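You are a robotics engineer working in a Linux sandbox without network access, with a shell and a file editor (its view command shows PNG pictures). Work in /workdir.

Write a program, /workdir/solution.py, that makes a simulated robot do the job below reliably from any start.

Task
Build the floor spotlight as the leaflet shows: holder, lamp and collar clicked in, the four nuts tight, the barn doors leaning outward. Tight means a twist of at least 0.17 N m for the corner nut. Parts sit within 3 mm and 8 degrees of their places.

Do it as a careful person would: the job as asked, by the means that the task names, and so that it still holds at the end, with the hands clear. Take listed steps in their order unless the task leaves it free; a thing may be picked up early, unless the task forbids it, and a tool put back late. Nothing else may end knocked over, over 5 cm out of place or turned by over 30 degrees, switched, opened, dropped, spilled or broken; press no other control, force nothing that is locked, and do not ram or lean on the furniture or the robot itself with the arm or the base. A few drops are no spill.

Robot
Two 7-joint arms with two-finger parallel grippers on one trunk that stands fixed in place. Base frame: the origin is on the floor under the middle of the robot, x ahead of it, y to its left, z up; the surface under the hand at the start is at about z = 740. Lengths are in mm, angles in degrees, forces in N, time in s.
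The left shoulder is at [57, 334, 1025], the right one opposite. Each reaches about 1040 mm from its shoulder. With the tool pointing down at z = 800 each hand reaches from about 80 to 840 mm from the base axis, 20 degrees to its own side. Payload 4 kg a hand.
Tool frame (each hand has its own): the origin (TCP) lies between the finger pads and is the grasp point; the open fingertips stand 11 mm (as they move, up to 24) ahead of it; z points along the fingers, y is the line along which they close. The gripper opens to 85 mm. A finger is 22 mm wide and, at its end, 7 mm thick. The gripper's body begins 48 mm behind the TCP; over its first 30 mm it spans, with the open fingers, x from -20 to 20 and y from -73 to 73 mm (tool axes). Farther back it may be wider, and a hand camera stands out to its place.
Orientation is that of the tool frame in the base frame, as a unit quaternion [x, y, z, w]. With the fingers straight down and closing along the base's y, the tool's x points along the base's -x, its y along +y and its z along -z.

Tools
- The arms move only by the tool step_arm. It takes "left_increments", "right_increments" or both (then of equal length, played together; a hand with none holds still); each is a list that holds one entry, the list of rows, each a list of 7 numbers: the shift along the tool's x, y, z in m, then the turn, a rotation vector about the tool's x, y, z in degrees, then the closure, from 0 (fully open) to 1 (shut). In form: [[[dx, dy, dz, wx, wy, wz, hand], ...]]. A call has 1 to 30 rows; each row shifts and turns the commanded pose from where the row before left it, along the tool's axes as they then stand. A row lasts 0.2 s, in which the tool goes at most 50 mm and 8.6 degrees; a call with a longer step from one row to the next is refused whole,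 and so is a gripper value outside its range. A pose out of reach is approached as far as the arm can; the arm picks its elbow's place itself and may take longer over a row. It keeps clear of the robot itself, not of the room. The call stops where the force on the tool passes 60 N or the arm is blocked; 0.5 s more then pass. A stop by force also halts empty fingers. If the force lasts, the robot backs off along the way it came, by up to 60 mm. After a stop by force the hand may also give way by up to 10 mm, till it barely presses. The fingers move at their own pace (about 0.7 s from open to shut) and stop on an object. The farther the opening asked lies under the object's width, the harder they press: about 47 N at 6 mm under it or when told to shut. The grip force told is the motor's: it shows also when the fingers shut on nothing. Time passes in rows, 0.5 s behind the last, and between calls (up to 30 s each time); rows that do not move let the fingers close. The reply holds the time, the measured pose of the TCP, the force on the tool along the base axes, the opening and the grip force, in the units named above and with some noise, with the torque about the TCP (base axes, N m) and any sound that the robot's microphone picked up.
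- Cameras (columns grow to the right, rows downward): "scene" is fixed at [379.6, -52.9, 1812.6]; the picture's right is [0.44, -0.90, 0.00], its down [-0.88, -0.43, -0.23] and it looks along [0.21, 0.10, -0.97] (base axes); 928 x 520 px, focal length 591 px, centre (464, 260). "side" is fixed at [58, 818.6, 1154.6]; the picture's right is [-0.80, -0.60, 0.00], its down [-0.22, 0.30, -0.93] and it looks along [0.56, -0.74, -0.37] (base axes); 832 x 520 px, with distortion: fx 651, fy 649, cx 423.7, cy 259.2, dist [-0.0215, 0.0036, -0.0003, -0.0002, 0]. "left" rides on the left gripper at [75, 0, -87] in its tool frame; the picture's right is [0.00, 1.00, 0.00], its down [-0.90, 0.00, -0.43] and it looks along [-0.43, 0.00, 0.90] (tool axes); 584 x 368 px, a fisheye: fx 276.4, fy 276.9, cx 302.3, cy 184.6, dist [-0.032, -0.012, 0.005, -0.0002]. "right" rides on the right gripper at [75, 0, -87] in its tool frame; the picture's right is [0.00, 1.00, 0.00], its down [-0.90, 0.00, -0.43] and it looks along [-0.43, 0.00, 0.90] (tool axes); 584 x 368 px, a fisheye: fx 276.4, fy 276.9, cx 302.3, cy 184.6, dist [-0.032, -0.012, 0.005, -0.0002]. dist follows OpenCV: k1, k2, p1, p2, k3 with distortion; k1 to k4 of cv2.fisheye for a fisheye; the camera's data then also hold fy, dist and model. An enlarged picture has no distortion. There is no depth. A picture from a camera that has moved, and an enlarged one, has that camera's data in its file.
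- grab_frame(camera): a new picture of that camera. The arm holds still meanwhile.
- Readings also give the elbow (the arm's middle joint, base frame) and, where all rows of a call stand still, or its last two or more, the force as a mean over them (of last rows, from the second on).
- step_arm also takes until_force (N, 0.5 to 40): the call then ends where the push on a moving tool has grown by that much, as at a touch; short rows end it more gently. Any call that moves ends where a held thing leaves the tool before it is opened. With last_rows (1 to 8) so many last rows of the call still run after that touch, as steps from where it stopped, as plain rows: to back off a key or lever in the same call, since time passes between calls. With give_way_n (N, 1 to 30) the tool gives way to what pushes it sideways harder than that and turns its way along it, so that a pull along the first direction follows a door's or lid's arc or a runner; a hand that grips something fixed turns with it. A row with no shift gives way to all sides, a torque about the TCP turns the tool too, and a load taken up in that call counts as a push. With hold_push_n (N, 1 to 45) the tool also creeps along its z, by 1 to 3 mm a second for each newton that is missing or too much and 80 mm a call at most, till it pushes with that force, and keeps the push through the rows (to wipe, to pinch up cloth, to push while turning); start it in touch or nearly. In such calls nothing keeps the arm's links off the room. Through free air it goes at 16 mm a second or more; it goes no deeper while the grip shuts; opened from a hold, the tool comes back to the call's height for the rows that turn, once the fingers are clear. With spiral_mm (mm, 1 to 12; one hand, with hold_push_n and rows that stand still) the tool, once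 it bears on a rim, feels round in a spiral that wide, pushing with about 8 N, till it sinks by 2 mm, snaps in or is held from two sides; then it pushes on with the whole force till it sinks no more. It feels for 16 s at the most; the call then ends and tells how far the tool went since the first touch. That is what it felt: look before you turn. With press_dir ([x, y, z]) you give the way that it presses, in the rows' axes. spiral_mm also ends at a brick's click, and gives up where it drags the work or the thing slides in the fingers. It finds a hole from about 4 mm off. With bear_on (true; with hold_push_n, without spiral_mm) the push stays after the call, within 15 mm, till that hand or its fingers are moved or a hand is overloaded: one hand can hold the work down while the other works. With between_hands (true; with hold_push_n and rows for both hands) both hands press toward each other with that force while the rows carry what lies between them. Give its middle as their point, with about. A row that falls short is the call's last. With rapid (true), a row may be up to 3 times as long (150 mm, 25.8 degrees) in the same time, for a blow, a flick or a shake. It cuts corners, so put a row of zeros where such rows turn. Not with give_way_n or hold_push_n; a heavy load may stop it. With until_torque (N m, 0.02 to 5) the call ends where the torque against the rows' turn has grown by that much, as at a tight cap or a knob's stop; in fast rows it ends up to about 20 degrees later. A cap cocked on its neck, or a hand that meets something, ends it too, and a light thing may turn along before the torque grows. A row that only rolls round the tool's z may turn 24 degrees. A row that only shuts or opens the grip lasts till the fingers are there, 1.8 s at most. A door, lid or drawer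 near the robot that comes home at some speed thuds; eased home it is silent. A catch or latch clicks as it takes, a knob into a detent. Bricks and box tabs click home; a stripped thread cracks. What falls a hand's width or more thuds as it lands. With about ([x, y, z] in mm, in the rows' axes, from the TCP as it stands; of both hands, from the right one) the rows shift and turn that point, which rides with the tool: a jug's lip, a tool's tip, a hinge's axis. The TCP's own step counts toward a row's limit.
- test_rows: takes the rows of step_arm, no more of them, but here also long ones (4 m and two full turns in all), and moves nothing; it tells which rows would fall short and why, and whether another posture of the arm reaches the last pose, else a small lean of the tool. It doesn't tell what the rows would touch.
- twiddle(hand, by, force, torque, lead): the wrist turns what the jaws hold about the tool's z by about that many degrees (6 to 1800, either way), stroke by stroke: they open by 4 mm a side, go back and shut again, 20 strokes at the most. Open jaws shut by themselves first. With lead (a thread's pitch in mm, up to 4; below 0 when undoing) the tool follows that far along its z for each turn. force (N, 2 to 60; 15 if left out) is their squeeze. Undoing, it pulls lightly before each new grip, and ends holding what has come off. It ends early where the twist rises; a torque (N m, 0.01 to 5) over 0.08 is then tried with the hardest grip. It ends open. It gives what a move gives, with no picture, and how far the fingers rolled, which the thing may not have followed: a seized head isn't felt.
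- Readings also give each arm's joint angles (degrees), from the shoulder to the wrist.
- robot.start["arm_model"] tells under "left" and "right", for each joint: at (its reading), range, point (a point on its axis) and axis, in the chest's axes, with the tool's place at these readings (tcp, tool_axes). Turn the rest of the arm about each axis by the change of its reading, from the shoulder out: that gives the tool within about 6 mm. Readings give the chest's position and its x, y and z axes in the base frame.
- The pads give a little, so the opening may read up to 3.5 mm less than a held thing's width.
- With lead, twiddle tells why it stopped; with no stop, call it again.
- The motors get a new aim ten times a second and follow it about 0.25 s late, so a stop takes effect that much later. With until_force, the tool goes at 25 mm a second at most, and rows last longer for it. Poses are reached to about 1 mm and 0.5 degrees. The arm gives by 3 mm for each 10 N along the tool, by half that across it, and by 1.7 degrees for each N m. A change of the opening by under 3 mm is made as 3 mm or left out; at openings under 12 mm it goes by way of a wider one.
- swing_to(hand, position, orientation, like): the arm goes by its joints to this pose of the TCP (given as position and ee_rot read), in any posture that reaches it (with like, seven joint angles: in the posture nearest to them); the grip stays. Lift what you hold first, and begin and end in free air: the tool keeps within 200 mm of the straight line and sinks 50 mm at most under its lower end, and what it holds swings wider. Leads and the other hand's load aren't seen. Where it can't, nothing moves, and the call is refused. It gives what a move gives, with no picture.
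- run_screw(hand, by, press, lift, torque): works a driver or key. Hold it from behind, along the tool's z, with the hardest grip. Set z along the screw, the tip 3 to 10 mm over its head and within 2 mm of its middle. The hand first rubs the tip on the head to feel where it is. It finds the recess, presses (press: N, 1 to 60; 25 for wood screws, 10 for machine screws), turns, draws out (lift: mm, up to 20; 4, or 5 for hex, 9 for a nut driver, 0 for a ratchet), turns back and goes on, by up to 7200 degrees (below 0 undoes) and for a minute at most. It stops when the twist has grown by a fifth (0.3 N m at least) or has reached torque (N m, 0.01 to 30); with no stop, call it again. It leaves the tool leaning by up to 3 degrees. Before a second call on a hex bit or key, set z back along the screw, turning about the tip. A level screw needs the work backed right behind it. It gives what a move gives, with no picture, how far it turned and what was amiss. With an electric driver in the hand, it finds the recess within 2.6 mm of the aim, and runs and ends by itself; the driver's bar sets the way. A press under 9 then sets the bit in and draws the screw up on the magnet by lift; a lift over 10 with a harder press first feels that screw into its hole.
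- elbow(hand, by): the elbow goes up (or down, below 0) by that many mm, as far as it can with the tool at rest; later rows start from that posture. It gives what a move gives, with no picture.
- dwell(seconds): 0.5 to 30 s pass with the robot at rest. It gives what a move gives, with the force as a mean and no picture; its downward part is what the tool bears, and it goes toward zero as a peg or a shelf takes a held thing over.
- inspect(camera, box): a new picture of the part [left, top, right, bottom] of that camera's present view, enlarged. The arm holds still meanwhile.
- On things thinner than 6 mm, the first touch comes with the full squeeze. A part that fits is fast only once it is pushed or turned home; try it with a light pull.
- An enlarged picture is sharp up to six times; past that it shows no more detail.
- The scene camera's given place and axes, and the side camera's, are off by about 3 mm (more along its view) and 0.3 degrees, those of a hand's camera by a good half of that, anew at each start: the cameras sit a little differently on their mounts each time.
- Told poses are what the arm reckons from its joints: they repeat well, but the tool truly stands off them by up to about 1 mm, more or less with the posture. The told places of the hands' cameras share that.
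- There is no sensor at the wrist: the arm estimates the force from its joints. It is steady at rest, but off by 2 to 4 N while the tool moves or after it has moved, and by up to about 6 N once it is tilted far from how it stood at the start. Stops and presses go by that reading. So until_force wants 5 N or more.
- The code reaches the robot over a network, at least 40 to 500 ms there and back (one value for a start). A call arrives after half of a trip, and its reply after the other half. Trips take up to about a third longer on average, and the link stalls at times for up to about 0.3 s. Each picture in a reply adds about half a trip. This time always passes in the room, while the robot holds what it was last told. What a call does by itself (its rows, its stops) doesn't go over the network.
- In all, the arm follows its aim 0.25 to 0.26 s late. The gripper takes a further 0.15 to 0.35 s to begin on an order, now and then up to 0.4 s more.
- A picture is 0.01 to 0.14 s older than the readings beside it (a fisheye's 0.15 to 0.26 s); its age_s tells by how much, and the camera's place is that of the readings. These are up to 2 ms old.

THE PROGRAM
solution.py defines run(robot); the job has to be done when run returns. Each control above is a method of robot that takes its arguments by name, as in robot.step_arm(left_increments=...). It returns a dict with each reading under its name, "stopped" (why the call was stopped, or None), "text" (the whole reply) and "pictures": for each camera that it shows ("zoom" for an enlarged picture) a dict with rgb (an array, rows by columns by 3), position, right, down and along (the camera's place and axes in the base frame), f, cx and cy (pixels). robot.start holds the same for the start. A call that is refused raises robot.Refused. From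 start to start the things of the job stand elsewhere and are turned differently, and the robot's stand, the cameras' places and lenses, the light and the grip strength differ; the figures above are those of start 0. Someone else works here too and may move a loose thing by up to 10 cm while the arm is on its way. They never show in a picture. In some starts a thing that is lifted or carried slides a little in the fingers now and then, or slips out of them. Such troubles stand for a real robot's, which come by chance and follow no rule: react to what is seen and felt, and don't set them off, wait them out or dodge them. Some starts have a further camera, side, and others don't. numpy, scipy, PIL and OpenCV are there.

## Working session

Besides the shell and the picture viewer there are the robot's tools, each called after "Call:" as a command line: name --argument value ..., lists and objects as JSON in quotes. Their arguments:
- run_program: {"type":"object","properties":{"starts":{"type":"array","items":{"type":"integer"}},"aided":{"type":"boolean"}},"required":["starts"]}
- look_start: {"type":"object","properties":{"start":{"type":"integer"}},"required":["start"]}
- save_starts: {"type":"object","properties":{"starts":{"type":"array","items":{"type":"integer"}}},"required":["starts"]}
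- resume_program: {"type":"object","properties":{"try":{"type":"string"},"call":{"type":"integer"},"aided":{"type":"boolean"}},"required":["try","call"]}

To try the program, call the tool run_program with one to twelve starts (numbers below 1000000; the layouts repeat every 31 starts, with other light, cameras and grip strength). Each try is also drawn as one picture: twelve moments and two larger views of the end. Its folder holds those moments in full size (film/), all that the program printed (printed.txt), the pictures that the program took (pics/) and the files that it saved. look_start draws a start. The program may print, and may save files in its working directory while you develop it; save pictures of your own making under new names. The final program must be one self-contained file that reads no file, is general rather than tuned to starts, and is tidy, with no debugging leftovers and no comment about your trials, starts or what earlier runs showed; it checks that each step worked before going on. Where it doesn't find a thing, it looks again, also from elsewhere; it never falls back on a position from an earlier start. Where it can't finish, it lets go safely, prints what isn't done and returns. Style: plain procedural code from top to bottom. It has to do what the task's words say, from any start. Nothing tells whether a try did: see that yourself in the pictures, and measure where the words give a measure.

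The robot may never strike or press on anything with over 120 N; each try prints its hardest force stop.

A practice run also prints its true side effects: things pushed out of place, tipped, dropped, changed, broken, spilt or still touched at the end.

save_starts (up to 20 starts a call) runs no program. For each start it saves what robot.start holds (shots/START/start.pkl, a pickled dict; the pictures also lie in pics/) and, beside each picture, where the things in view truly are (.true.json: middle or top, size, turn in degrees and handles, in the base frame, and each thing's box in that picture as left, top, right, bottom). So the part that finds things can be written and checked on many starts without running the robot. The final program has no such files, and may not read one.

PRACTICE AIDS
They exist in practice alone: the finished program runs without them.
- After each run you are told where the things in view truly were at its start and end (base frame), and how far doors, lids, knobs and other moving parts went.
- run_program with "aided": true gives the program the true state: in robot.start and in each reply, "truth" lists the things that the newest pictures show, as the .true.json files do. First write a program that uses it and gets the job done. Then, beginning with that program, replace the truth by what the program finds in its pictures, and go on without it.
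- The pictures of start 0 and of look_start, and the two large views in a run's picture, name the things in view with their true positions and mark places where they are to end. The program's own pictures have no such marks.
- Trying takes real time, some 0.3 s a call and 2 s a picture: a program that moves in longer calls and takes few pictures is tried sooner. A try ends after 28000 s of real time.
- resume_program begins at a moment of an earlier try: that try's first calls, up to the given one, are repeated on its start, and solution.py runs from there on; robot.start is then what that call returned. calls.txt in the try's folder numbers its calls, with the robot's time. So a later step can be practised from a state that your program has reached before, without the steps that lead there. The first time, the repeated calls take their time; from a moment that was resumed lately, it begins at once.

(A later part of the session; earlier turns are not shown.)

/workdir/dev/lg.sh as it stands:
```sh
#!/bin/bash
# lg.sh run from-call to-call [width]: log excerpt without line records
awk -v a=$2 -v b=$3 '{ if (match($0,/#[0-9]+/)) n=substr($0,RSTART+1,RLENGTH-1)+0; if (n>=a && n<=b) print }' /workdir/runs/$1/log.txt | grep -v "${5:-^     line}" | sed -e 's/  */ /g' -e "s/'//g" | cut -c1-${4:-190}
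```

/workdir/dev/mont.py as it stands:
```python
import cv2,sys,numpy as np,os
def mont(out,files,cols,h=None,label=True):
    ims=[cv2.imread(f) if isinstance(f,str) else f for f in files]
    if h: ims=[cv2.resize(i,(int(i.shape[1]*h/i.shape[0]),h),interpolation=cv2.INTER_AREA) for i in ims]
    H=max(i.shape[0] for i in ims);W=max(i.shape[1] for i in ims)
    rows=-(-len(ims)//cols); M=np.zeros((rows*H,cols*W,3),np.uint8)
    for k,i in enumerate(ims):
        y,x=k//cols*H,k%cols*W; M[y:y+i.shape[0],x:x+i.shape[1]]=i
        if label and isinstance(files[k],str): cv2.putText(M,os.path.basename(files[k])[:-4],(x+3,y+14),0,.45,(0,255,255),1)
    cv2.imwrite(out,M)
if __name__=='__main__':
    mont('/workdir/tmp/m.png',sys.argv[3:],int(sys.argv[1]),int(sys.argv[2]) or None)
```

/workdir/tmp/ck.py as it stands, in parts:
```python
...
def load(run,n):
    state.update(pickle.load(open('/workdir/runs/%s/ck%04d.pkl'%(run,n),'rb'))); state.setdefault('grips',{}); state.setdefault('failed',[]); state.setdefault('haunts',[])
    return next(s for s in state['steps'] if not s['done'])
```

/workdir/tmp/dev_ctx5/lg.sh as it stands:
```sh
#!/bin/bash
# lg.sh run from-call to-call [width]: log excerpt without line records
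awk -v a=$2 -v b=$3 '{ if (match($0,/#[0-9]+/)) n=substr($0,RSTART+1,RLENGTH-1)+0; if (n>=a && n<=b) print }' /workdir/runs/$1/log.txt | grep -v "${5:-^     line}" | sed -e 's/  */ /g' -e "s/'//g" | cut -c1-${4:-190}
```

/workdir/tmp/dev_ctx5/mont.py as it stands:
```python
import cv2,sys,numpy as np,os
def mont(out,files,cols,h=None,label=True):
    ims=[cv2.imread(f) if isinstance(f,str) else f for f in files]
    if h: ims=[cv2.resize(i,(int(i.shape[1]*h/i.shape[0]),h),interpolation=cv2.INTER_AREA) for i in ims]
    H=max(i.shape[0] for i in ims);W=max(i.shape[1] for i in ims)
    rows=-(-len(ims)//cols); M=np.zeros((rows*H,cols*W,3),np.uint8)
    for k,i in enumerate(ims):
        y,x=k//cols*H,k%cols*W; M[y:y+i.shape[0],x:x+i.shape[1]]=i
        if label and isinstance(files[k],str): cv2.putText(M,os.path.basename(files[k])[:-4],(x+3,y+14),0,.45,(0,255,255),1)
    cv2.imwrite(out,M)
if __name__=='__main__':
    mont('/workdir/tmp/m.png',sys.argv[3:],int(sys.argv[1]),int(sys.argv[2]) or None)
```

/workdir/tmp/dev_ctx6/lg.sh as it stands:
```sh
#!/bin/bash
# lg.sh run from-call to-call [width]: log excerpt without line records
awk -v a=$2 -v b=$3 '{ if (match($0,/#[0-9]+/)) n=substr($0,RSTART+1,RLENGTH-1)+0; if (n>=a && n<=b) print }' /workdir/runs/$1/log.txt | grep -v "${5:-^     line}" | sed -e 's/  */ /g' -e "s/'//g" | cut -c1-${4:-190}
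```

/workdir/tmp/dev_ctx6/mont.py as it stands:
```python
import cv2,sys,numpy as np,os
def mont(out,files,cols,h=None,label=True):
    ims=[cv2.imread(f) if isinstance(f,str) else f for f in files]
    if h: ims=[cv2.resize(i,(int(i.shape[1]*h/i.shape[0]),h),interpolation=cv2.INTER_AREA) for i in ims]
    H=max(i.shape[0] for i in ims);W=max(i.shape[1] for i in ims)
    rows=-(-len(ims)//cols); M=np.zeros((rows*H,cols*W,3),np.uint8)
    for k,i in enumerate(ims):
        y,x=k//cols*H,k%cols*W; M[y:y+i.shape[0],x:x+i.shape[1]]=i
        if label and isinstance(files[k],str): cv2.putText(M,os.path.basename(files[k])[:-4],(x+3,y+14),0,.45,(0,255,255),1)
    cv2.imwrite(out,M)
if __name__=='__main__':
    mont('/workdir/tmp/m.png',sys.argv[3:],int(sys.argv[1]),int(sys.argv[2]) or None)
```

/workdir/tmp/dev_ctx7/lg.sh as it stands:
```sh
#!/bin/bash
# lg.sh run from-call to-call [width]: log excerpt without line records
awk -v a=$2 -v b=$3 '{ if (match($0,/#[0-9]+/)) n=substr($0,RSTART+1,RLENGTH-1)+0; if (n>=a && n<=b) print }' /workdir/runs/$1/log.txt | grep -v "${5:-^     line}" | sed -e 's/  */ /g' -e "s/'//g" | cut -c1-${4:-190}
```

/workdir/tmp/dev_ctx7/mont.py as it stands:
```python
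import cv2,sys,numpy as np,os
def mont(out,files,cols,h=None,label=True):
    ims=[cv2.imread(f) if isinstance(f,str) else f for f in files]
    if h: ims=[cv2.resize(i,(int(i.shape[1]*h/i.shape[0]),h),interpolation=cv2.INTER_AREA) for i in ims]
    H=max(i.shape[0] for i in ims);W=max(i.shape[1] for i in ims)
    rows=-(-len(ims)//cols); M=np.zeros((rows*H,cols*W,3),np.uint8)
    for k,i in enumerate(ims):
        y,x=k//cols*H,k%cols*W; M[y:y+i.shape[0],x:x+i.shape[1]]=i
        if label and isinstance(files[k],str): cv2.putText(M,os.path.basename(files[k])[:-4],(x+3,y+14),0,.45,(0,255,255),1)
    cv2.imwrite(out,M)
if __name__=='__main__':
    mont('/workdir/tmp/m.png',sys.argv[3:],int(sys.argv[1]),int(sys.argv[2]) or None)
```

```bash
cd /workdir; cat dev/p4_find.py
```

```text
# ---------------------------------------------------------------- searching a picture for a shape

def plan_view(pictures, low, high, grain):
    """The pictures of one camera, laid together as if it looked straight down on that part of the table."""
    eye, (width, height) = pictures[0]["pose"][:3, 3], (np.subtract(high, low) / grain).astype(int)
    image = np.zeros((height, width, 3), np.float32)
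    onto_table = np.array([[grain, 0, low[0]], [0, -grain, high[1]], [0, 0, TABLE], [0, 0, 1]])
    for picture in pictures:
        lens = np.array([[picture["f"], 0, picture["centre"][0]], [0, picture["f"], picture["centre"][1]], [0, 0, 1]])
        blurred = cv2.GaussianBlur(picture["image"], (0, 0), 0.3 * grain * picture["f"] / (eye[2] - TABLE))
        cv2.warpPerspective(blurred, lens @ inv(picture["pose"])[:3] @ onto_table, (width, height), image,
                            cv2.WARP_INVERSE_MAP | cv2.INTER_LINEAR, cv2.BORDER_TRANSPARENT)
    return {"image": image, "pose": shift(*eye) @ turn_x(180), "f": (eye[2] - TABLE) / grain, "grain": grain,
            "centre": np.array([eye[0] - low[0], high[1] - eye[1]]) / grain}


def at_height(view, pixel, height):
    ray = view["pose"][:3, :3] @ np.append((pixel - view["centre"]) / view["f"], 1)
    return view["pose"][:3, 3] + ray * (height - view["pose"][2, 3]) / ray[2]


def tints_of(view):
    """Brightness, red over blue and red over green, as logarithms and measured against the table around."""
    image, stride = view["image"] + 4, int(15 / view["grain"])
    small = image[stride // 2::stride, stride // 2::stride].copy()
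    small = small[tuple(ndimage.distance_transform_edt(small.max(2) < 5, return_distances=False, return_indices=True))]
    table = cv2.blur(ndimage.percentile_filter(small, 75, size=(23, 23, 1)), (5, 5))
    red, green, blue = np.moveaxis(np.log(image / cv2.resize(table, image.shape[1::-1])), 2, 0)
    return (red + green + blue) / 3, red - blue, red - green


def likeness(tints, colour):
    return np.max([np.prod([np.clip(1 - np.maximum(low - tint, tint - high) / soft, 0, 1)
                            for tint, (low, high), soft in zip(tints, ranges, (0.15, 0.06, 0.05))], 0) for ranges in colour], 0)


def edge_layers(image):
    """How much of an edge there is at each pixel, for each of eight directions."""
    logs = np.log(image + 25)
    dx, dy = cv2.Sobel(logs, -1, 1, 0, scale=1 / 8), cv2.Sobel(logs, -1, 0, 1, scale=1 / 8)
    doubled = np.dstack([(dx * dx - dy * dy).sum(2), 2 * (dx * dy).sum(2)])
    power = norm(doubled)
    return [np.clip(doubled @ np.float32((np.cos(angle), np.sin(angle))) / (power + 1e-9), 0, 1) ** 2 * power / (power + 0.05 ** 2)
            for angle in np.arange(8) * np.pi / 4]


def stacked(layers, paint, spread):
    layers = np.array([cv2.blur(cv2.dilate(layer, np.ones((spread, spread))), (3, 3)) for layer in layers])
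    return np.vstack([*(layers - 0.6 * layers.mean(0)) * 1.2, paint])


def visible_paint(shape, pose, view):
    return shape["paint"][~hidden(carry(inv(pose), view["pose"][:3, 3]), shape["paint"], shape)]


def scores_at(shape, pose, view, stack, offsets, aspects):
    """How well the view shows the shape at the pose, shifted across the view by each of the offsets (pixels).
    aspects remembers which points show from which side."""
    seen = inv(view["pose"]) @ pose
    side = tuple(np.round(unit(seen[:3, 3] @ seen[:3, :3]) * 7))
    if side not in aspects:
        chosen, paint = visible_edges(shape, pose, view, most=130), visible_paint(shape, pose, view)
        edges = shape["points"][chosen]
        aspects[side] = len(edges), np.vstack([edges + shape["tangents"][chosen], edges, paint, shape["anchor"]])
    count, points = aspects[side]
    if count < 8 or len(points) < 2 * count + 2:
        return np.zeros(len(offsets))
    local = np.float32(carry(seen, points))
    pixels = local[:, :2] / local[:, 2:] * np.float32(view["f"]) + np.float32(view["centre"])
    along, pixels, scale = pixels[:count] - pixels[count:2 * count], pixels[count:], local[-1, 2] / local[count:, 2]
    size = cv2.contourArea(cv2.convexHull(pixels)) ** 0.25
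    pixels[:count, 1] += np.round(np.arctan2(along[:, 0], -along[:, 1]) * 8 / np.pi) % 8 * len(view["image"])
    pixels[count:, 1] += 8 * len(view["image"])
    columns, rows = (offsets[:, (axis, 2)] @ np.array([scale, pixels[:, axis]]) for axis in (0, 1))
    weights = np.float32(np.repeat((0.65 / count, 0.35 / (len(pixels) - count)), (count, len(pixels) - count)))
    return (cv2.remap(stack, columns, rows, cv2.INTER_NEAREST) @ weights - 0.3) * size


def slack_of(kind):
    return float(np.clip(radius_of(SHAPES[kind]) / 16, 1.5, 5))


def search(kind, lies, view, layers, paint, region):
    """Poses, the likeliest first, at which the view may show the thing with its anchor in the region."""
    shape, stride = SHAPES[kind], round(slack_of(kind) / view["grain"])
    stack, found = stacked(layers, paint, stride | 1), []
    count, labels = cv2.connectedComponents(np.uint8(region[::stride, ::stride]))
    for label in range(1, count):
        spots = np.argwhere(labels == label)[:, ::-1] * stride
        cells = (spots - spots.min(0)) // min(250 / view["grain"], 170 * stride) @ (1, 100)
        for cell in np.unique(cells):
            here, aspects = spots[cells == cell], {}
            middle = here.mean(0)
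            offsets = np.float32(np.c_[here - middle, np.ones(len(here))])
            for lie in lies:
                anchor = carry(lie, shape["anchor"])
                scores = scores_at(shape, shift(*at_height(view, middle, anchor[2]) - anchor) @ lie, view, stack, offsets, aspects)
                found += [(scores[index], here[index], anchor, lie) for index in np.argsort(-scores)[:1 + 150 // len(lies)]]
    return [shift(*at_height(view, best, anchor[2]) - anchor) @ lie
            for score, best, anchor, lie in sorted(found, key=lambda item: -item[0])[:600] if score > 0]


def resting(kind, frame, lift=0.0):
    return shift(z=TABLE + lift - carry(frame, SHAPES[kind]["points"])[:, 2].min()) @ frame


def usual_lies(kind):
    step = np.degrees(1.6 * slack_of(kind) / radius_of(SHAPES[kind]))
    return [resting(kind, turn_z(yaw) @ lie, KINDS[kind]["lift"])
            for lie in KINDS[kind]["lies"] for yaw in np.arange(0, KINDS[kind]["yaws"] + 1e-3, step)]


def any_lies(kind):
    index = np.arange(9 if KINDS[kind]["round"] else 100) + 0.5
    slopes = np.degrees(np.arccos(1 - 2 * index / len(index)))
    return [resting(kind, turn_z(yaw) @ turn_x(slope) @ turn_z(137.5 * spin), 3)
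            for spin, slope in zip(index, slopes) for yaw in range(0, 360, 12)]


def apart(kind, first, second):
    """The farthest that a point of the thing lies from where any of its like would lie at the other pose."""
    points = SHAPES[kind]["points"][::7] * ((0, 0, 1) if KINDS[kind]["round"] else 1)
    return min(norm(carry(first @ same, points) - carry(second, points)).max() for same in symmetries(kind))


def symmetries(kind):
    return [turn_z(360 * index / KINDS[kind]["fold"]) for index in range(KINDS[kind]["fold"])]


def silhouette(shape, pose, view):
    mask = np.zeros(view["image"].shape[:2], np.uint8)
    for triangle in project(view, carry(pose, shape["triangles"])):
        cv2.fillConvexPoly(mask, np.int32(triangle.round()), 1)
    return cv2.dilate(mask, np.ones((3, 3))) > 0


def showing(pictures, kind, pose):
    points = carry(pose, SHAPES[kind]["points"][::9])
    return [picture for picture in pictures
            if (np.abs(project(picture, points) / picture["image"].shape[1::-1] - 0.5) < 0.5).all(1).any()]


def solids(near, reach, without=()):
    """Shape and pose of the known things about a point."""
    return [(SHAPES[thing["kind"]], thing["pose"]) for thing in state["things"]
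            if not any(thing is other for other in without)
            and norm(centre_of(thing) - near) < reach + radius_of(SHAPES[thing["kind"]])]


def centre_of(thing):
    return carry(thing["pose"], middle_of(SHAPES[thing["kind"]]))


def rating(kind, pose, score, view, paint):
    spots = project(view, carry(pose, visible_paint(SHAPES[kind], pose, view)))
    if len(spots) < 3:
        return 0.0
    narrow = min(cv2.minAreaRect(np.float32(spots))[1]) * view["grain"]
    return score * np.sqrt(sample(paint, spots[None]).mean() * (min(1, narrow / 16) if kind == "leaf" else 1))


def distinct(kind, poses, most):
    kept = []
    for pose in poses:
        if len(kept) < most and all(apart(kind, pose, other) > min(5 * slack_of(kind), 12) for other in kept):
            kept.append(pose)
    return kept


def blobs(paint, slack, most):
    """The thickest patches of a colour, somewhat widened."""
    count, labels = cv2.connectedComponents(cv2.dilate(np.uint8(cv2.blur(paint, (3, 3)) > 0.5), np.ones((int(2 * slack) | 1,) * 2)))
    weights = np.bincount(labels.ravel(), cv2.distanceTransform(np.uint8(paint > 0.5), cv2.DIST_L2, 3).ravel() ** 2)[1:]
    return np.isin(labels, np.argsort(-weights)[:most] + 1)


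def extent(along, area):
    """How far points, each standing for that area, reach in one direction. What sticks out over a long edge is left out."""
    strips = np.int32((along - along.min()) / 9)
    chords = np.bincount(strips) * area / 9
    beyond = np.maximum.accumulate(chords[::-1])[::-1]
    edge = chords[:-3][(chords[:-3] > 400) & (beyond[3:] < 0.4 * chords[:-3])].max(initial=0)
    return along[beyond[strips] > 0.4 * edge].max()


def table_of(view, tints):
    """The corners of the bare, bright oblong that lies before the robot."""
    (left, top), (right, bottom) = project(view, [(450, 500, TABLE), (850, -200, TABLE)]).astype(int)
    green = view["image"][..., 1]
    bare = (likeness(tints, BARE) > 0.5) & (green > 0.6 * np.percentile(green[top:bottom, left:right], 70))
    labels = cv2.connectedComponents(cv2.erode(np.uint8(bare), np.ones((3, 3))))[1]
    table = ndimage.binary_fill_holes(labels == np.bincount(labels[top:bottom, left:right].ravel(), minlength=2)[1:].argmax() + 1)
    rim = table & ~ndimage.binary_erosion(table, np.ones((3, 3))) & ndimage.binary_erosion(green > 0, iterations=12)
    inside, rim = (np.argwhere(mask)[:, ::-1] * (1, -1) * view["grain"] + at_height(view, np.zeros(2), TABLE)[:2] for mask in (table, rim))
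    yaw = max(np.arange(0, 180, 0.5), key=lambda yaw: np.bincount(np.int32(rim @ turn_z(yaw)[:2, 0] / 6 + 1000)).max())
    ways = [turn_z(yaw + quarter)[:2, 0] for quarter in (0, 90, 180, 270)]
    sides = [way * extent(inside @ way, view["grain"] ** 2) for way in ways]
    return np.float32(sides + np.roll(sides, 1, 0))


def covered(thing, view, tints):
    """The pixels that a known thing accounts for. Parts may lie on the bare wooden things."""
    mask = silhouette(SHAPES[thing["kind"]], thing["pose"], view)
    if KINDS[thing["kind"]]["colour"] is WOOD:
        mask &= (likeness(tints, WOOD) > 0.3) & (tints[1] < 4.3 * tints[2])
    return mask


def of_kind(kind):
    return [thing for thing in state["things"] if thing["kind"] == kind]


def stocked_rack(pose, view, tints):
    """The rack and the panels in its slots; the two bluest are the plain ones."""
    poses = [pose @ shift(0, slot, 6) for slot in SLOTS]
    top = [(x, y, z) for x in range(-30, 31, 5) for y in (-1, 0, 1) for z in (70, 78)]
    order = np.argsort([sample(tints[2], project(view, carry(panel, top))[None]).mean() for panel in poses])
    return [{"kind": "panel rack", "pose": pose}] + [
        {"kind": "plain panel" if rank < 2 else "louvred panel", "pose": poses[index]} for rank, index in enumerate(order)]


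def candidates(kind, poses, pictures, second, usual):
    """The poses fitted to the pictures, with their scores. A second picture, from elsewhere,
    also tells height and tilt, and which way up the thing is."""
    shape, slack, fitted = SHAPES[kind], slack_of(kind), []
    play = (5, 5, 5 if KINDS[kind]["lift"] else 0.5, 0.5, 0.5, 5) if usual else (5, 5, 8 if second else 2, 8, 8, 8)
    if second and usual and kind not in FLAT:
        poses = poses + [pose @ shift(z=2 * middle_of(shape)[2]) @ turn_y(180) for pose in poses[:4]]
    for pose in poses:
        blockers = solids(pose[:3, 3], radius_of(shape)) if usual or not second else []
        pose, score = fit(shape, pose, showing(pictures, kind, pose), play, blockers, (slack, slack / 2, 0.5))
        if second:
            blockers = solids(pose[:3, 3], radius_of(shape))
            if usual:
                fitted.append(fit(shape, pose, pictures + second, play, blockers, (0.5,)))
            pose = fit(shape, pose, pictures + second, (5, 5, 10, 12, 12, 12), (), (2.5, 1.5, 1))[0]
            pose, score = fit(shape, pose, pictures + second, (2, 2, 2, 4, 4, 4), blockers, (0.7, 0.4))
            score -= 0.03
        fitted.append((pose, score))
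    return [item for item in fitted if all(kind != other or norm(item[0][:3, 3] - place) > 25 for other, place in state["refuted"])]


def find_missing(pictures, second, view, tints, free, usual, least):
    """Adds what the free part of the view shows of the things not known: as they are apt to lie or have lain, or lying any way."""
    layers = edge_layers(view["image"])
    for thing in state["things"]:
        free = free & ~covered(thing, view, tints)
    for kind, facts in KINDS.items():
        wanted = facts["count"] - len(of_kind("panel rack" if kind == "stocked rack" else kind))
        if wanted <= 0 or least and not facts["loose"] or kind == "chassis" and not usual:
            continue
        paint = likeness(tints, facts["colour"]) * free
        region = blobs(paint, slack_of(kind), 4 * wanted + 6 if usual else wanted + 1)
        poses = search(kind, usual_lies(kind) if usual else any_lies(kind), view, layers, paint, region)
        poses = distinct(kind, poses, (6 + 5 * wanted) * (1 if usual else 3))
        if second and usual:
            poses += [pose for other, pose in state["haunts"][-6:] if other == kind and showing(pictures, kind, pose)]
        fitted = candidates(kind, poses, pictures, second, usual)
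        for _ in range(wanted if fitted else 0):
            ratings = [rating(kind, pose, score, view, paint) for pose, score in fitted]
            if max(ratings) < (least or facts["least"]):
                break
            pose = fitted[np.argmax(ratings)][0]
            new = stocked_rack(pose, view, tints) if kind == "stocked rack" else [{"kind": kind, "pose": pose, "unsure": bool(least)}]
            state["things"] += new
            for thing in new:
                free = free & ~covered(thing, view, tints)
            paint = paint * free


def within(outline, view, margin=0):
    """The pixels that show the inside of an outline on the table, widened by the margin, but not the leaflet's shadow."""
    pixels = np.int32(project(view, np.c_[outline, np.full(len(outline), TABLE)]))
    mask = cv2.fillConvexPoly(np.zeros(view["image"].shape[:2], np.uint8), pixels, 1)
    mask = cv2.dilate(mask, np.ones((int(2 * margin / view["grain"]) | 1,) * 2)) * (view["image"].max(2) > 0)
    for leaflet in of_kind("leaflet"):
        shadow = np.int32(project(view, carry(leaflet["pose"], [(-8, -220, 0), (-8, 220, 0), (900, 320, 0), (900, -320, 0)])))
        cv2.fillConvexPoly(mask, shadow, 0)
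    return mask > 0


def missing():
    return [kind for kind, facts in KINDS.items() if facts["loose"] and len(of_kind(kind)) < facts["count"]]


def read_table(pictures, view):
    """Seeks what is missing in ever less usual places and poses."""
    tints = tints_of(view)
    if "table" not in state:
        state["table"] = table_of(view, tints)
    for margin, usual, least in ((0, True, None), (0, False, 0.5), (50, True, 0.45)):
        if missing() or not least:
            find_missing(pictures, [], view, tints, within(state["table"], view, margin), usual, least)


def read_close_up(pictures, views):
    """Seeks what is missing in two pictures of one place, taking what is clear before what is doubtful."""
    for usual, least in ((True, 0.62), (False, 0.53), (True, 0.4)):
        for picture, second, view in zip(pictures, pictures[::-1], views):
            if missing():
                find_missing([picture], [second], view, tints_of(view), within(state["table"], view, 50), usual, least)
```

```bash
cd /workdir; for s in 1 23; do echo == $s; grep -E "^STEP|!!|  > |plan " runs/031_start$s/log.txt | sed -e 's/  */ /g' | awk '/^STEP/{s=$2; next} {print s, $0}' | grep -E "^1[6-9]" | cut -c1-110 | sed -e 's/ t[0-9]* real[0-9]*//' | head -70; done
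```

```text
== 1
16  > make_sure #118
16  > study #118
16  > make_sure #131
16  > study #131
16  > make_sure #141
16  > study #141
16  > make_sure #150
16  > study #150
16  plan 8.4 first:left lean8 w30 gap16 gc1.1 taken w3 7.1s
16  > refine #163
16  plan 5.4 first:left lean8 w30 gap14 gc1.1 taken w3 6.5s
16  > pick_up #165
16  plan 5.2 first:left lean180 w30 gap0 gc1.1 taken w3 0.3s
16  > pass_over #176
16  plan 0.0 last:right lean25 w3 gap22 gc0.9 0.0s
16  > put_home #195
16  > call_witness #198
16  > feel_in #214
16  > check_seat #221
17  plan 8.3 first:left lean8 w30 gap25 gc1.1 taken w3 2.8s
17  > refine #232
17  plan 5.3 first:left lean8 w30 gap25 gc1.1 taken w3 3.8s
17  > pick_up #234
17  plan 5.2 first:left lean180 w30 gap0 gc1.1 taken w3 0.6s
17  > pass_over #245
17  plan 0.0 last:right lean38 w3 gap15 gc0.7 0.0s
17  > put_home #265
17  > call_witness #268
17  > feel_in #283
17  > check_seat #290
18  plan 9.0 first:left lean15 w30 gap18 gc1.3 taken w3 3.3s
18  > refine #301
18  plan 22.7 first:left lean35 w24 gap0 gc0.0 push [-137.9 115.7 0.0] 4.2s
18  > refine #306
18  plan 19.7 first:left lean35 w24 gap0 gc0.0 push [-137.9 115.7 0.0] 3.3s
18  > push_clear #308
18  > make_sure #316
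18  > study #316
18  !! make_sure the leaf is not where it was
18  > recover #325
18  > study #326
18  > make_sure #335
18  > study #335
18  plan 22.3 first:left lean20 w24 gap0 gc0.0 push [-139.1 50.6 0.0] 6.3s
18  > refine #348
18  plan 19.3 first:left lean20 w24 gap0 gc0.0 push [-139.1 50.6 0.0] 7.8s
18  > push_clear #350
18  > make_sure #358
18  > study #358
18  !! make_sure the leaf is not where it was
18  > recover #367
18  > study #368
18  plan 23.2 first:right lean48 w12 gap0 gc0.0 push [9.7 -55.1 0.0] 1.4s
18  > refine #386
18  plan 23.3 first:right lean48 w12 gap0 gc0.0 push [9.7 -55.1 0.0] 3.4s
18  > push_clear #388
18  > make_sure #396
18  > study #396
18  plan 10.2 first:right lean32 w30 gap3 gc1.8 taken w3 1.1s
18  > refine #408
18  plan 6.7 first:left lean21 w30 gap17 gc1.5 taken w3 2.0s
18  > refine #418
18  plan 6.7 first:left lean21 w30 gap17 gc1.5 taken w3 1.2s
18  > pick_up #420
18  plan 6.5 first:left lean180 w30 gap0 gc1.5 taken w3 0.8s
18  > pass_over #431
18  plan 0.0 last:right lean30 w3 gap17 gc1.1 0.0s
18  > put_home #452
18  > call_witness #454
18  > feel_in #468
== 23
16  > make_sure #119
16  > study #119
16  > make_sure #131
16  > study #131
16  > make_sure #140
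16  > study #140
16  > make_sure #150
16  > study #150
16  plan 8.4 first:right lean8 w30 gap25 gc1.1 taken w3 10.5s
16  > refine #168
16  plan 5.4 first:right lean8 w30 gap25 gc1.1 taken w3 9.4s
16  > pick_up #170
16  plan 5.2 first:right lean180 w30 gap0 gc1.1 taken w3 0.8s
16  > pass_over #181
16  plan 0.0 last:left lean25 w3 gap22 gc0.9 0.0s
16  > put_home #201
16  > call_witness #203
16  > feel_in #218
16  > check_seat #225
17  plan 8.5 first:left lean0 w30 gap14 gc1.3 taken w3 5.1s
17  > refine #236
17  plan 5.5 first:left lean0 w30 gap14 gc1.3 taken w3 3.8s
17  > pick_up #238
17  plan 5.3 first:left lean180 w30 gap0 gc1.3 taken w3 0.4s
17  > pass_over #249
17  plan 0.0 last:right lean26 w3 gap17 gc0.9 0.0s
17  > put_home #268
17  > call_witness #271
17  > feel_in #287
17  > check_seat #294
18  plan 9.3 first:left lean35 w30 gap25 gc1.4 taken w3 2.8s
18  > refine #307
18  plan 6.3 first:left lean35 w30 gap25 gc1.4 taken w3 7.0s
18  > pick_up #309
18  plan 5.7 first:left lean180 w30 gap0 gc1.4 taken w3 1.2s
18  > pass_over #320
18  plan 0.0 last:right lean25 w3 gap16 gc0.9 0.0s
18  > put_home #342
18  > call_witness #345
18  > feel_in #360
18  > check_seat #367
19  plan 32.8 first:right lean20 w24 gap0 gc0.0 push [35.5 -6.3 0.0] 2.0s
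19  > refine #378
19  plan 29.8 first:right lean20 w24 gap0 gc0.0 push [35.5 -6.3 0.0] 2.3s
19  > push_clear #380
19  > make_sure #388
19  > study #388
19  plan 33.1 first:right lean20 w24 gap0 gc0.0 push [36.0 0.0 0.0] 7.5s
19  > refine #409
19  plan 30.1 first:right lean20 w24 gap0 gc0.0 push [36.0 0.0 0.0] 2.9s
19  > push_clear #411
19  > make_sure #419
19  > study #419
19  plan 32.9 first:right lean20 w24 gap0 gc0.0 push [35.5 -6.3 0.0] 6.5s
19  > refine #440
19  plan 29.7 first:right lean20 w24 gap0 gc0.0 push [35.5 -6.3 0.0] 2.0s
19  > push_clear #442
19  > make_sure #450
19  > study #450
19  plan 32.8 first:right lean20 w24 gap0 gc0.0 push [36.0 0.0 0.0] 5.5s
19  > refine #471
19  plan 30.4 first:right lean20 w24 gap0 gc0.0 push [35.5 -6.3 0.0] 7.9s
19  > push_clear #473
19  > make_sure #481
19  > study #481
19  !! make_sure the leaf is not where it was
19  > recover #495
19  > study #496
19  plan 32.8 first:right lean20 w24 gap0 gc0.0 push [35.5 -6.3 0.0] 7.9s
19  > refine #512
```

```bash
cd /workdir; dev/lg.sh 031_start1 301 400 170 "^     line\|travel" | grep -v "STEP\|> " ; python3 dev/mont.py 3 330 runs/031_start1/o030[0-9]*.jpg runs/031_start1/o03[45]*.jpg runs/031_start1/o038*.jpg | tail -1; ls runs/031_start1/o030[0-9]*.jpg runs/031_start1/o03[45]*.jpg runs/031_start1/o038*.jpg
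```

```text
 locate leaf 0.83 at [726.4 43.8 740.2] moved [0.1 0.4 -1.3] [-0.3 -0.1 0.1] o0303_058.jpg 0.1s
 truth off [0.6 0.2 1.8] tilt 73 mine 74 yaw 27.0 mine 27
 locate plain panel 0.00 at [649.2 80.9 785.3] moved [0.0 0.0 0.0] [-0.0 -0.0 0.0] o0303_059.jpg 0.0s
 truth off [0.8 3.1 0.7] tilt 0 mine 0 yaw -103.0 mine 77
 locate block 0.89 at [764.0 102.6 747.0] moved [0.7 2.2 -0.0] [0.0 -0.0 -0.1] o0303_060.jpg 0.0s
 plan 22.7 first:left lean35 w24 gap0 gc0.0 push [-137.9 115.7 0.0] 4.2s
 locate leaf 0.78 at [841.3 238.5 744.7] moved [-0.1 -0.3 0.5] [0.0 -0.0 -0.1] o0308_061.jpg 0.1s
 truth off [0.7 0.5 -0.7] tilt 114 mine 114 yaw 171.0 mine 171
 plan 19.7 first:left lean35 w24 gap0 gc0.0 push [-137.9 115.7 0.0] 3.3s
 #312 t412 step_arm {until_force: 5} [867.6 218.1 766.0] F [-0.5 3.3 4.6] w 23.8 
 #314 t421 step_arm {until_force: 10} [730.7 331.4 766.1] F [3.1 -0.6 4.3] w 23.8 
 !! make_sure the leaf is not where it was
 plan 22.3 first:left lean20 w24 gap0 gc0.0 push [-139.1 50.6 0.0] 6.3s
 locate leaf 0.83 at [842.3 310.9 744.9] moved [0.3 0.2 0.3] [0.1 0.1 -0.2] o0350_062.jpg 0.2s
 truth off [-0.3 0.1 -0.9] tilt 114 mine 115 yaw 167.0 mine 167
 plan 19.3 first:left lean20 w24 gap0 gc0.0 push [-139.1 50.6 0.0] 7.8s
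 #354 t477 step_arm {until_force: 5} [879.0 296.9 766.4] F [-0.2 1.8 1.9] w 23.8 stopped in row 9 (left hand): the force on the tool changed by as much as was asked; the 
 #356 t484 step_arm {until_force: 10} [740.4 347.2 766.5] F [2.5 0.7 3.1] w 23.8 
 !! make_sure the leaf is not where it was
 plan 23.2 first:right lean48 w12 gap0 gc0.0 push [9.7 -55.1 0.0] 1.4s
 elbow right [4.9, 80.7, -24.5, 21.7, -24.5, 80.4, 95.1]
 locate leaf 0.65 at [726.9 44.2 739.7] moved [0.5 0.4 -0.5] [-0.1 -0.1 0.1] o0388_063.jpg 0.2s
 truth off [0.1 -0.2 2.3] tilt 73 mine 74 yaw 27.0 mine 27
 locate plain panel 0.76 at [649.8 83.9 784.7] moved [0.6 3.0 -0.6] [0.1 0.2 -0.2] o0388_064.jpg 0.1s
 truth off [0.2 0.1 1.3] tilt 0 mine 0 yaw -103.0 mine 77
 plan 23.3 first:right lean48 w12 gap0 gc0.0 push [9.7 -55.1 0.0] 3.4s
 #392 t548 step_arm {until_force: 5} [720.5 77.9 763.6] F [1.7 -2.0 3.2] w 12.1 stopped in row 9 (right hand): the force on the tool changed by as much as was asked; the 
 #394 t552 step_arm {until_force: 10} [730.7 21.4 763.6] F [1.6 -0.3 3.2] w 11.7 
runs/031_start1/o0303_058.jpg
runs/031_start1/o0303_059.jpg
runs/031_start1/o0303_060.jpg
runs/031_start1/o0308_061.jpg
runs/031_start1/o0350_062.jpg
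runs/031_start1/o0388_063.jpg
runs/031_start1/o0388_064.jpg
```

View /workdir/tmp/m.png

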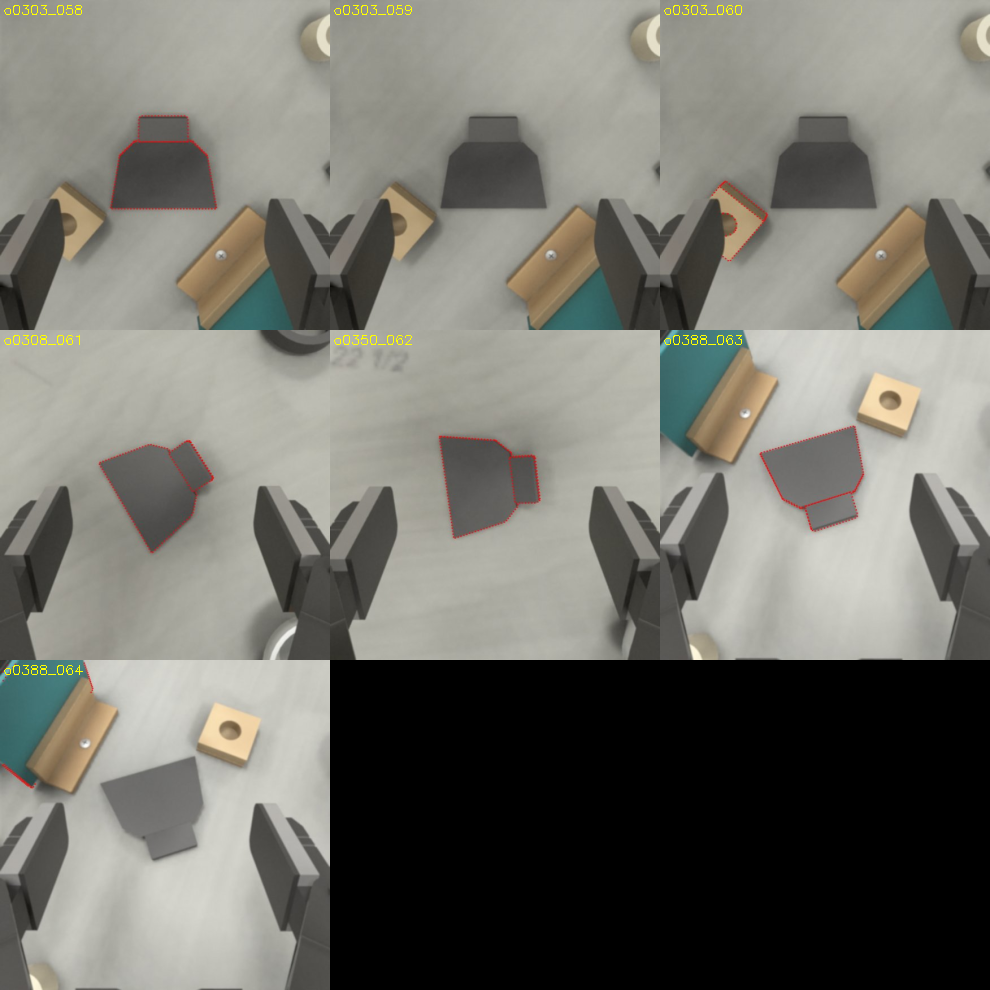

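```bash
cd /workdir; dev/lg.sh 031_start1 480 900 150 "^     line\|travel\|elbow" | grep -v "STEP\|> study\|> recover" | head -50; echo; grep -n "stopped on its way" runs/031_start16/log.txt runs/031_start16/printed.txt; grep -n "60 N\|passed" runs/031_start16/log.txt | cut -c1-300
```

```text
 > make_sure #497 t697 real831
 !! make_sure the leaf is not where it was
 > seek #517 t731 real881
 > survey #517 t731 real881
 > make_sure #556 t803 real1011
 !! make_sure the leaf is not where it was
 > seek #575 t840 real1074
 > survey #575 t840 real1074
 !! seek no leaf is to be seen
 > seek #796 t1248 real1559
 > survey #796 t1248 real1559
 > make_sure #808 t1254 real1568
 plan 8.4 first:left lean8 w30 gap25 gc1.1 taken w3 0.4s
 > refine #820 t1271 real1581
 locate leaf 0.85 at [712.8 348.1 744.3] moved [-0.3 0.4 0.1] [-0.1 -0.1 0.2] o0822_083.jpg 0.2s
 truth off [0.2 -0.1 -0.3] tilt 114 mine 115 yaw -173.0 mine -173
 plan 5.4 first:left lean8 w30 gap25 gc1.1 taken w3 0.8s
 > pick_up #822 t1272 real1583
 locate leaf 0.79 at [712.7 348.1 744.1] moved [-0.1 0.0 -0.1] [0.0 -0.0 0.0] o0827_084.jpg 0.0s
 truth off [0.3 -0.1 -0.1] tilt 114 mine 114 yaw -173.0 mine -173
 #829 t1280 step_arm {until_force: 8} [716.0 326.2 764.4] F [-0.7 1.2 1.3] w 38.2 
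 shut left 30.0 F [-1.4 0.5 3.4]
 locate leaf 0.74 at [713.0 349.4 782.5] moved [-0.3 0.5 -0.3] [0.5 -0.7 0.1] o0833_085.jpg 0.0s
 truth off [0.0 -0.4 0.5] tilt 114 mine 114 yaw -172.0 mine -173
 plan 5.3 first:left lean180 w30 gap0 gc1.1 taken w3 0.3s
 > pass_over #833 t1284 real1593
 locate leaf 0.73 at [599.6 179.3 900.0] moved [-0.1 -0.1 0.2] [0.2 0.1 -0.1] o0839_086.jpg 0.1s
 truth off [0.4 0.7 -1.0] tilt 61 mine 63 yaw 10.0 mine 9
 locate leaf 0.77 at [599.6 179.1 900.0] moved [0.1 -0.2 -0.0] [-0.4 -0.1 0.1] o0845_087.jpg 0.1s
 truth off [0.4 0.9 -1.0] tilt 61 mine 62 yaw 10.0 mine 9
 #848 t1312 step_arm {until_force: 8} [584.4 167.5 931.4] F [1.3 -2.1 3.0] w 12.9 
 shut right 2.3 F [1.1 -2.0 2.9]
 plan 0.0 last:right lean25 w3 gap17 gc0.9 0.0s
 > put_home #855 t1323 real1638
 > call_witness #858 t1332 real1649
 locate mount 0.88 at [539.2 -52.0 860.6] moved [1.1 0.7 -0.4] [0.1 -0.1 0.0] o0865_088.jpg 0.1s
 truth off [0.8 1.0 0.4] tilt 0 mine 0 yaw 158.0 mine 158
 locate collar 0.86 at [539.0 -52.2 873.8] moved [-0.9 0.1 -0.5] [0.0 0.0 0.0] o0867_089.jpg 0.0s
 locate collar 0.87 at [538.6 -52.0 874.6] moved [-0.4 0.2 0.7] [-0.0 0.0 -0.0] o0872_090.jpg 0.0s
 locate collar 0.81 at [539.0 -52.3 872.9] moved [-0.0 -0.1 -0.9] [-0.0 -0.0 -0.0] o0874_091.jpg 0.1s
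 locate leaf 0.80 at [523.3 -93.0 928.8] moved [1.1 0.1 -1.1] [-0.3 -0.9 -0.7] o0874_092.jpg 0.2s
 truth off [0.7 1.0 0.2] tilt 1 mine 1 yaw 158.0 mine 157
 > feel_in #874 t1351 real1673
 #876 t1354 step_arm {until_force: 8} [502.8 -96.9 953.1] F [0.4 0.3 2.4] w 2.3 
 #878 t1358 step_arm {until_force: 6} [502.7 -96.6 934.1] F [1.7 0.7 2.5] w 2.3 stopped in row 16 (right hand): the force on the tool changed by as mu
 #879 t1360 step_arm {until_force: 9} [502.8 -96.6 934.1] F [1.0 0.8 2.4] w 2.3 stopped in row 5 (right hand): the force on the tool changed by as muc
 > check_seat #881 t1362 real1690
 locate collar 0.87 at [538.4 -52.2 874.4] moved [-0.6 -0.0 0.5] [-0.0 0.0 0.1] o0883_093.jpg 0.1s
 locate collar 0.73 at [538.9 -51.9 872.8] moved [0.5 0.3 -1.6] [-0.0 0.0 -0.1] o0885_094.jpg 0.1s
 locate leaf 0.52 at [523.0 -91.9 903.7] moved [0.6 0.9 3.1] [0.8 -0.6 0.3] o0885_095.jpg 0.0s

runs/031_start16/log.txt:366:  !! study the arm was stopped on its way
runs/031_start16/log.txt:367:  !! seek the arm was stopped on its way
runs/031_start16/printed.txt:6:leaf: the arm was stopped on its way
365:   #453 t1004 step_arm {} [647.6 809.0 1018.2] F [-0.5 1.0 4.4] w 84.0 stops so far: 1, the hardest at 60 N | stopped in row 14 (left hand): the force on the tool passed its limit at 60 N (the readings are from after the stop); the commanded pose is now the measured one
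406:   #517 t1147 step_arm {'until_force': 8} [55.1 722.4 764.4] F [0.2 0.7 0.8] w 38.4 stops so far: 1, the hardest at 60 N
417:   #526 t1168 step_arm {'until_force': 6} [400.8 132.8 764.9] F [-1.0 1.6 -0.6] w 29.9 stops so far: 1, the hardest at 60 N | stopped in row 10 (left hand): the force on the tool changed by as much as was asked; the commanded pose now lies on the row's line, as far along as the tool got
419:   #527 t1170 step_arm {} [400.8 132.7 764.9] F [-1.0 1.3 -0.9] w 38.8 heard: thud, thud | stops so far: 1, the hardest at 60 N
```

```bash
cd /workdir; sed -n 352,368p runs/031_start16/log.txt | cut -c1-200; ls shots/16/pics; python3 -c "
import pickle,numpy as np
print(pickle.load(open('tmp/s16.pkl','rb')).keys() if 0 else '')
"; python3 dev/mont.py 2 400 shots/16/pics/*scene.png shots/16/pics/*side.png shots/16/pics/*left.png 2>&1 | tail -1; ls runs/031_start16 | head -20; ls runs/031_start16/film
```

```text
  > survey #407 t878 real1235
   travel left [197.0 706.0 960.0] ways 1 lack 0 err [0.8 -0.5 0.1] [-0.1 -0.1 0.0] q [-64  18   8 102  -3  60   3] 29s
  > study #419 t908 real1289
   travel left [13.3 909.1 998.0] ways 1 lack 0 err [-0.8 -0.2 0.2] [-0.1 0.2 -0.2] q [-97  35  12  70 -24  72  26] 3s
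   travel left [143.8 904.9 998.0] ways 1 lack 0 err [0.8 0.3 0.8] [0.1 -0.2 0.2] q [-60  36  25  70   1  69 -10] 3s
  > study #428 t948 real1322
   travel left [203.3 931.4 998.0] ways 1 lack 0 err [-0.7 0.4 -0.2] [0.1 0.2 -0.3] q [-82  40   7  60 -21  75  22] 3s
   travel left [326.4 887.8 998.0] ways 1 lack 0 err [0.9 -0.5 0.6] [0.2 0.1 -0.1] q [-47  40  20  61   3  73 -10] 3s
  > study #437 t969 real1347
   travel left [375.7 914.8 986.2] ways 1 lack 0 err [-1.1 0.5 0.2] [0.0 -0.1 0.2] q [-76  41 -12  64 -12  60  64] 4s
   travel left [484.0 841.7 986.2] ways 1 lack 0 err [-1.1 0.2 0.2] [-0.0 0.0 -0.1] q [-38  40   9  65  14  60  25] 3s
  > study #446 t988 real1364
   travel left [541.3 905.8 966.9] ways 2 lack 0 err [1.1 0.5 0.8] [-0.1 -0.1 0.0] q [-60  48  -4  57 -22  51  27] 4s
   #453 t1004 step_arm {} [647.6 809.0 1018.2] F [-0.5 1.0 4.4] w 84.0 stops so far: 1, the hardest at 60 N | stopped in row 14 (left hand): the force on the tool passed its limit at 60 N (the reading
  !! study the arm was stopped on its way
  !! seek the arm was stopped on its way
  > recover #453 t1004 real1375
000_left.json
000_left.png
000_left.true.json
000_right.json
000_right.png
000_right.true.json
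000_scene.json
000_scene.png
000_scene.true.json
000_side.json
000_side.png
000_side.true.json

calls.txt
ck0029.pkl
ck0034.pkl
ck0045.pkl
ck0063.pkl
ck0068.pkl
ck0079.pkl
ck0097.pkl
ck0117.pkl
ck0127.pkl
ck0136.pkl
ck0146.pkl
ck0151.pkl
ck0162.pkl
ck0168.pkl
ck0178.pkl
ck0187.pkl
ck0192.pkl
ck0203.pkl
ck0209.pkl
00_0s.png
01_64s.png
02_90s.png
03_128s.png
04_182s.png
05_271s.png
06_361s.png
07_521s.png
08_729s.png
09_1012s.png
10_1131s.png
11_1305s.png
```

```bash
cd /workdir; python3 dev/mont.py 2 400 shots/16/pics/*scene.png shots/16/pics/*side.png runs/031_start16/film/09_1012s.png $(ls runs/031_start16/pics/* | awk -F/ '{n=substr($NF,1,4)+0; print $0}' | grep -E "/(0)?45[0-3]" | head -1) | tail -1;  ls runs/031_start16/pics | tail -30 | tr '\n' ' '; sed -n 450,456p runs/031_start16/calls.txt | cut -c1-150
```

```text
595_zoom.json 595_zoom.png 599_zoom.json 599_zoom.png 604_zoom.json 604_zoom.png 605_zoom.json 605_zoom.png 606_zoom.json 606_zoom.png 607_zoom.json 607_zoom.png 608_zoom.json 608_zoom.png 609_zoom.json 609_zoom.png 610_zoom.json 610_zoom.png 611_zoom.json 611_zoom.png 612_zoom.json 612_zoom.png 618_zoom.json 618_zoom.png 623_zoom.json 623_zoom.png 628_zoom.json 628_zoom.png 632_zoom.json 632_zoom.png 450 999.3 s dwell
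451 999.5 s inspect
452 999.9 s test_rows
453 1004.1 s step_arm
454 1006.9 s dwell
455 1007.1 s test_rows
456 1011.6 s step_armTraceback (most recent call last):
  File "/workdir/dev/mont.py", line 12, in <module>
    mont('/workdir/tmp/m.png',sys.argv[3:],int(sys.argv[1]),int(sys.argv[2]) or None)
    ~~~~^^^^^^^^^^^^^^^^^^^^^^^^^^^^^^^^^^^^^^^^^^^^^^^^^^^^^^^^^^^^^^^^^^^^^^^^^^^^^
  File "/workdir/dev/mont.py", line 4, in mont
    if h: ims=[cv2.resize(i,(int(i.shape[1]*h/i.shape[0]),h),interpolation=cv2.INTER_AREA) for i in ims]
                                 ^^^^^^^
AttributeError: 'NoneType' object has no attribute 'shape'
```

View /workdir/tmp/m.png

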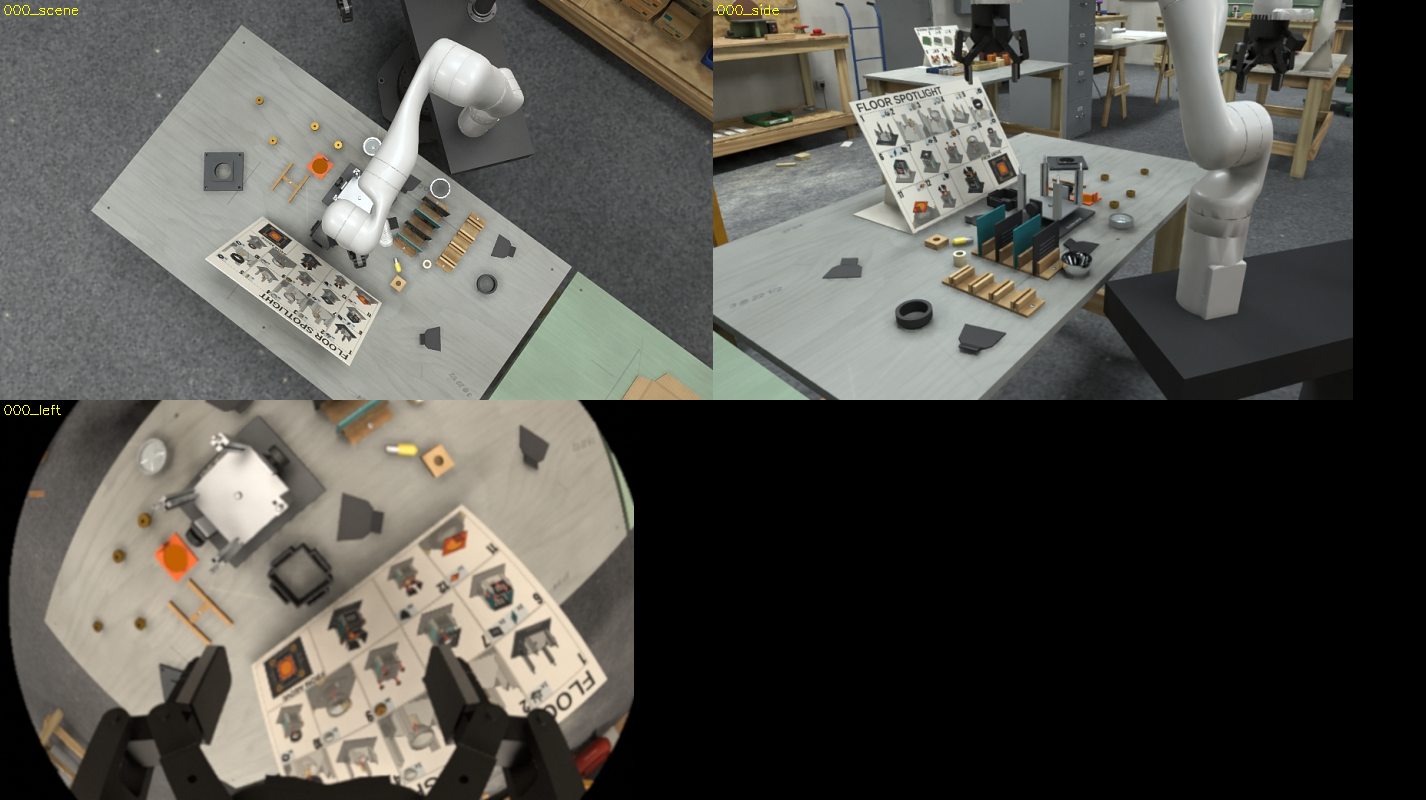

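```bash
cd /workdir; python3 - <<'E'
import json,glob,numpy as np
for s in sorted(int(p.split('/')[1]) for p in glob.glob('shots/*')):
    try: j=json.load(open('shots/%d/pics/000_side.json'%s)); a=np.round(j['position']).astype(int).tolist()
    except Exception as e: a=None
    j=json.load(open('shots/%d/pics/000_scene.json'%s))
    print(s,a,np.round(j['position']).astype(int).tolist(),end=' | ')
E
python3 dev/mont.py 2 420 runs/031_start16/film/09_1012s.png runs/031_start16/film/00_0s.png
```

```text
0 [58, 819, 1155] [380, -53, 1813] | 1 [553, 875, 1338] [866, 35, 1892] | 2 [114, 988, 1157] [817, 259, 2217] | 3 [-500, 1264, 1118] [393, 168, 1874] | 4 [-122, 1012, 1289] [342, -91, 1901] | 5 [493, -862, 1242] [460, -223, 1830] | 6 [245, 976, 1207] [250, -33, 2208] | 7 [444, -843, 1247] [472, -188, 1832] | 8 [213, 895, 1264] [726, -122, 1870] | 9 [449, 1059, 1268] [811, 44, 2147] | 10 [269, 1116, 1197] [825, 161, 1916] | 11 [161, 830, 1119] [882, -40, 1809] | 12 [-30, -766, 1092] [898, 144, 2222] | 13 [571, -1030, 1260] [348, -75, 1833] | 14 [356, 980, 1121] [866, -74, 1853] | 15 [87, 984, 1118] [348, 103, 1908] | 16 [-516, 797, 1208] [494, 645, 2280] | 17 [603, -731, 1280] [374, -298, 2141] | 18 [52, -776, 1158] [377, -123, 1876] | 19 [448, -956, 1219] [417, 32, 1841] | 20 [146, 819, 1181] [838, -46, 2239] | 21 [222, -858, 1304] [276, -162, 1845] | 22 [670, 972, 1208] [351, 117, 1925] | 23 [-60, -750, 1153] [658, 226, 1885] | 24 [458, 892, 1118] [517, 284, 1835] | 25 [202, 922, 1127] [941, -172, 1852] | 26 [107, -685, 1308] [885, 89, 1852] | 27 [570, -699, 1211] [650, -11, 1842] | 28 [91, -820, 1201] [585, -89, 1906] | 29 [498, 845, 1093] [350, 39, 1864] | 30 [332, 1178, 1337] [383, 47, 1911] | 31 [143, 842, 1250] [499, -172, 1806] | 32 [497, 932, 1159] [522, 132, 1920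] | 33 [185, 984, 1261] [159, -12, 1825] | 34 [-165, 1106, 1100] [333, -31, 2175] | 35 [4, 1094, 1294] [385, -49, 1920] | 36 [230, 808, 1262] [459, 106, 1860] | 38 [164, 840, 1149] [212, 8, 1796] | 40 [-39, 949, 1186] [213, 115, 1831] | 44 [554, -712, 1070] [368, 86, 1881] | 47 [-670, 1142, 1409] [444, 595, 2286] | 48 [721, -773, 1080] [411, -125, 1832] | 51 [-19, -788, 1335] [777, -31, 1894] | 53 [41, -784, 1345] [328, -60, 1956] | 58 [418, -686, 1266] [652, 51, 1854] | 61 [57, 1073, 1284] [362, 257, 1932] | 64 [53, 922, 1257] [347, -28, 1878] | 65 [-264, 931, 1257] [368, 214, 1881] | 67 [210, 776, 1306] [440, -95, 1851] | 78 [-524, 850, 1073] [609, 158, 1880] | 95 [244, 1049, 1106] [592, 140, 1904] | 96 [-245, 910, 1325] [259, 274, 1871] | 109 [-498, 781, 1255] [358, 601, 2285] | 140 [-742, 1092, 1296] [479, 610, 2282] | 
```

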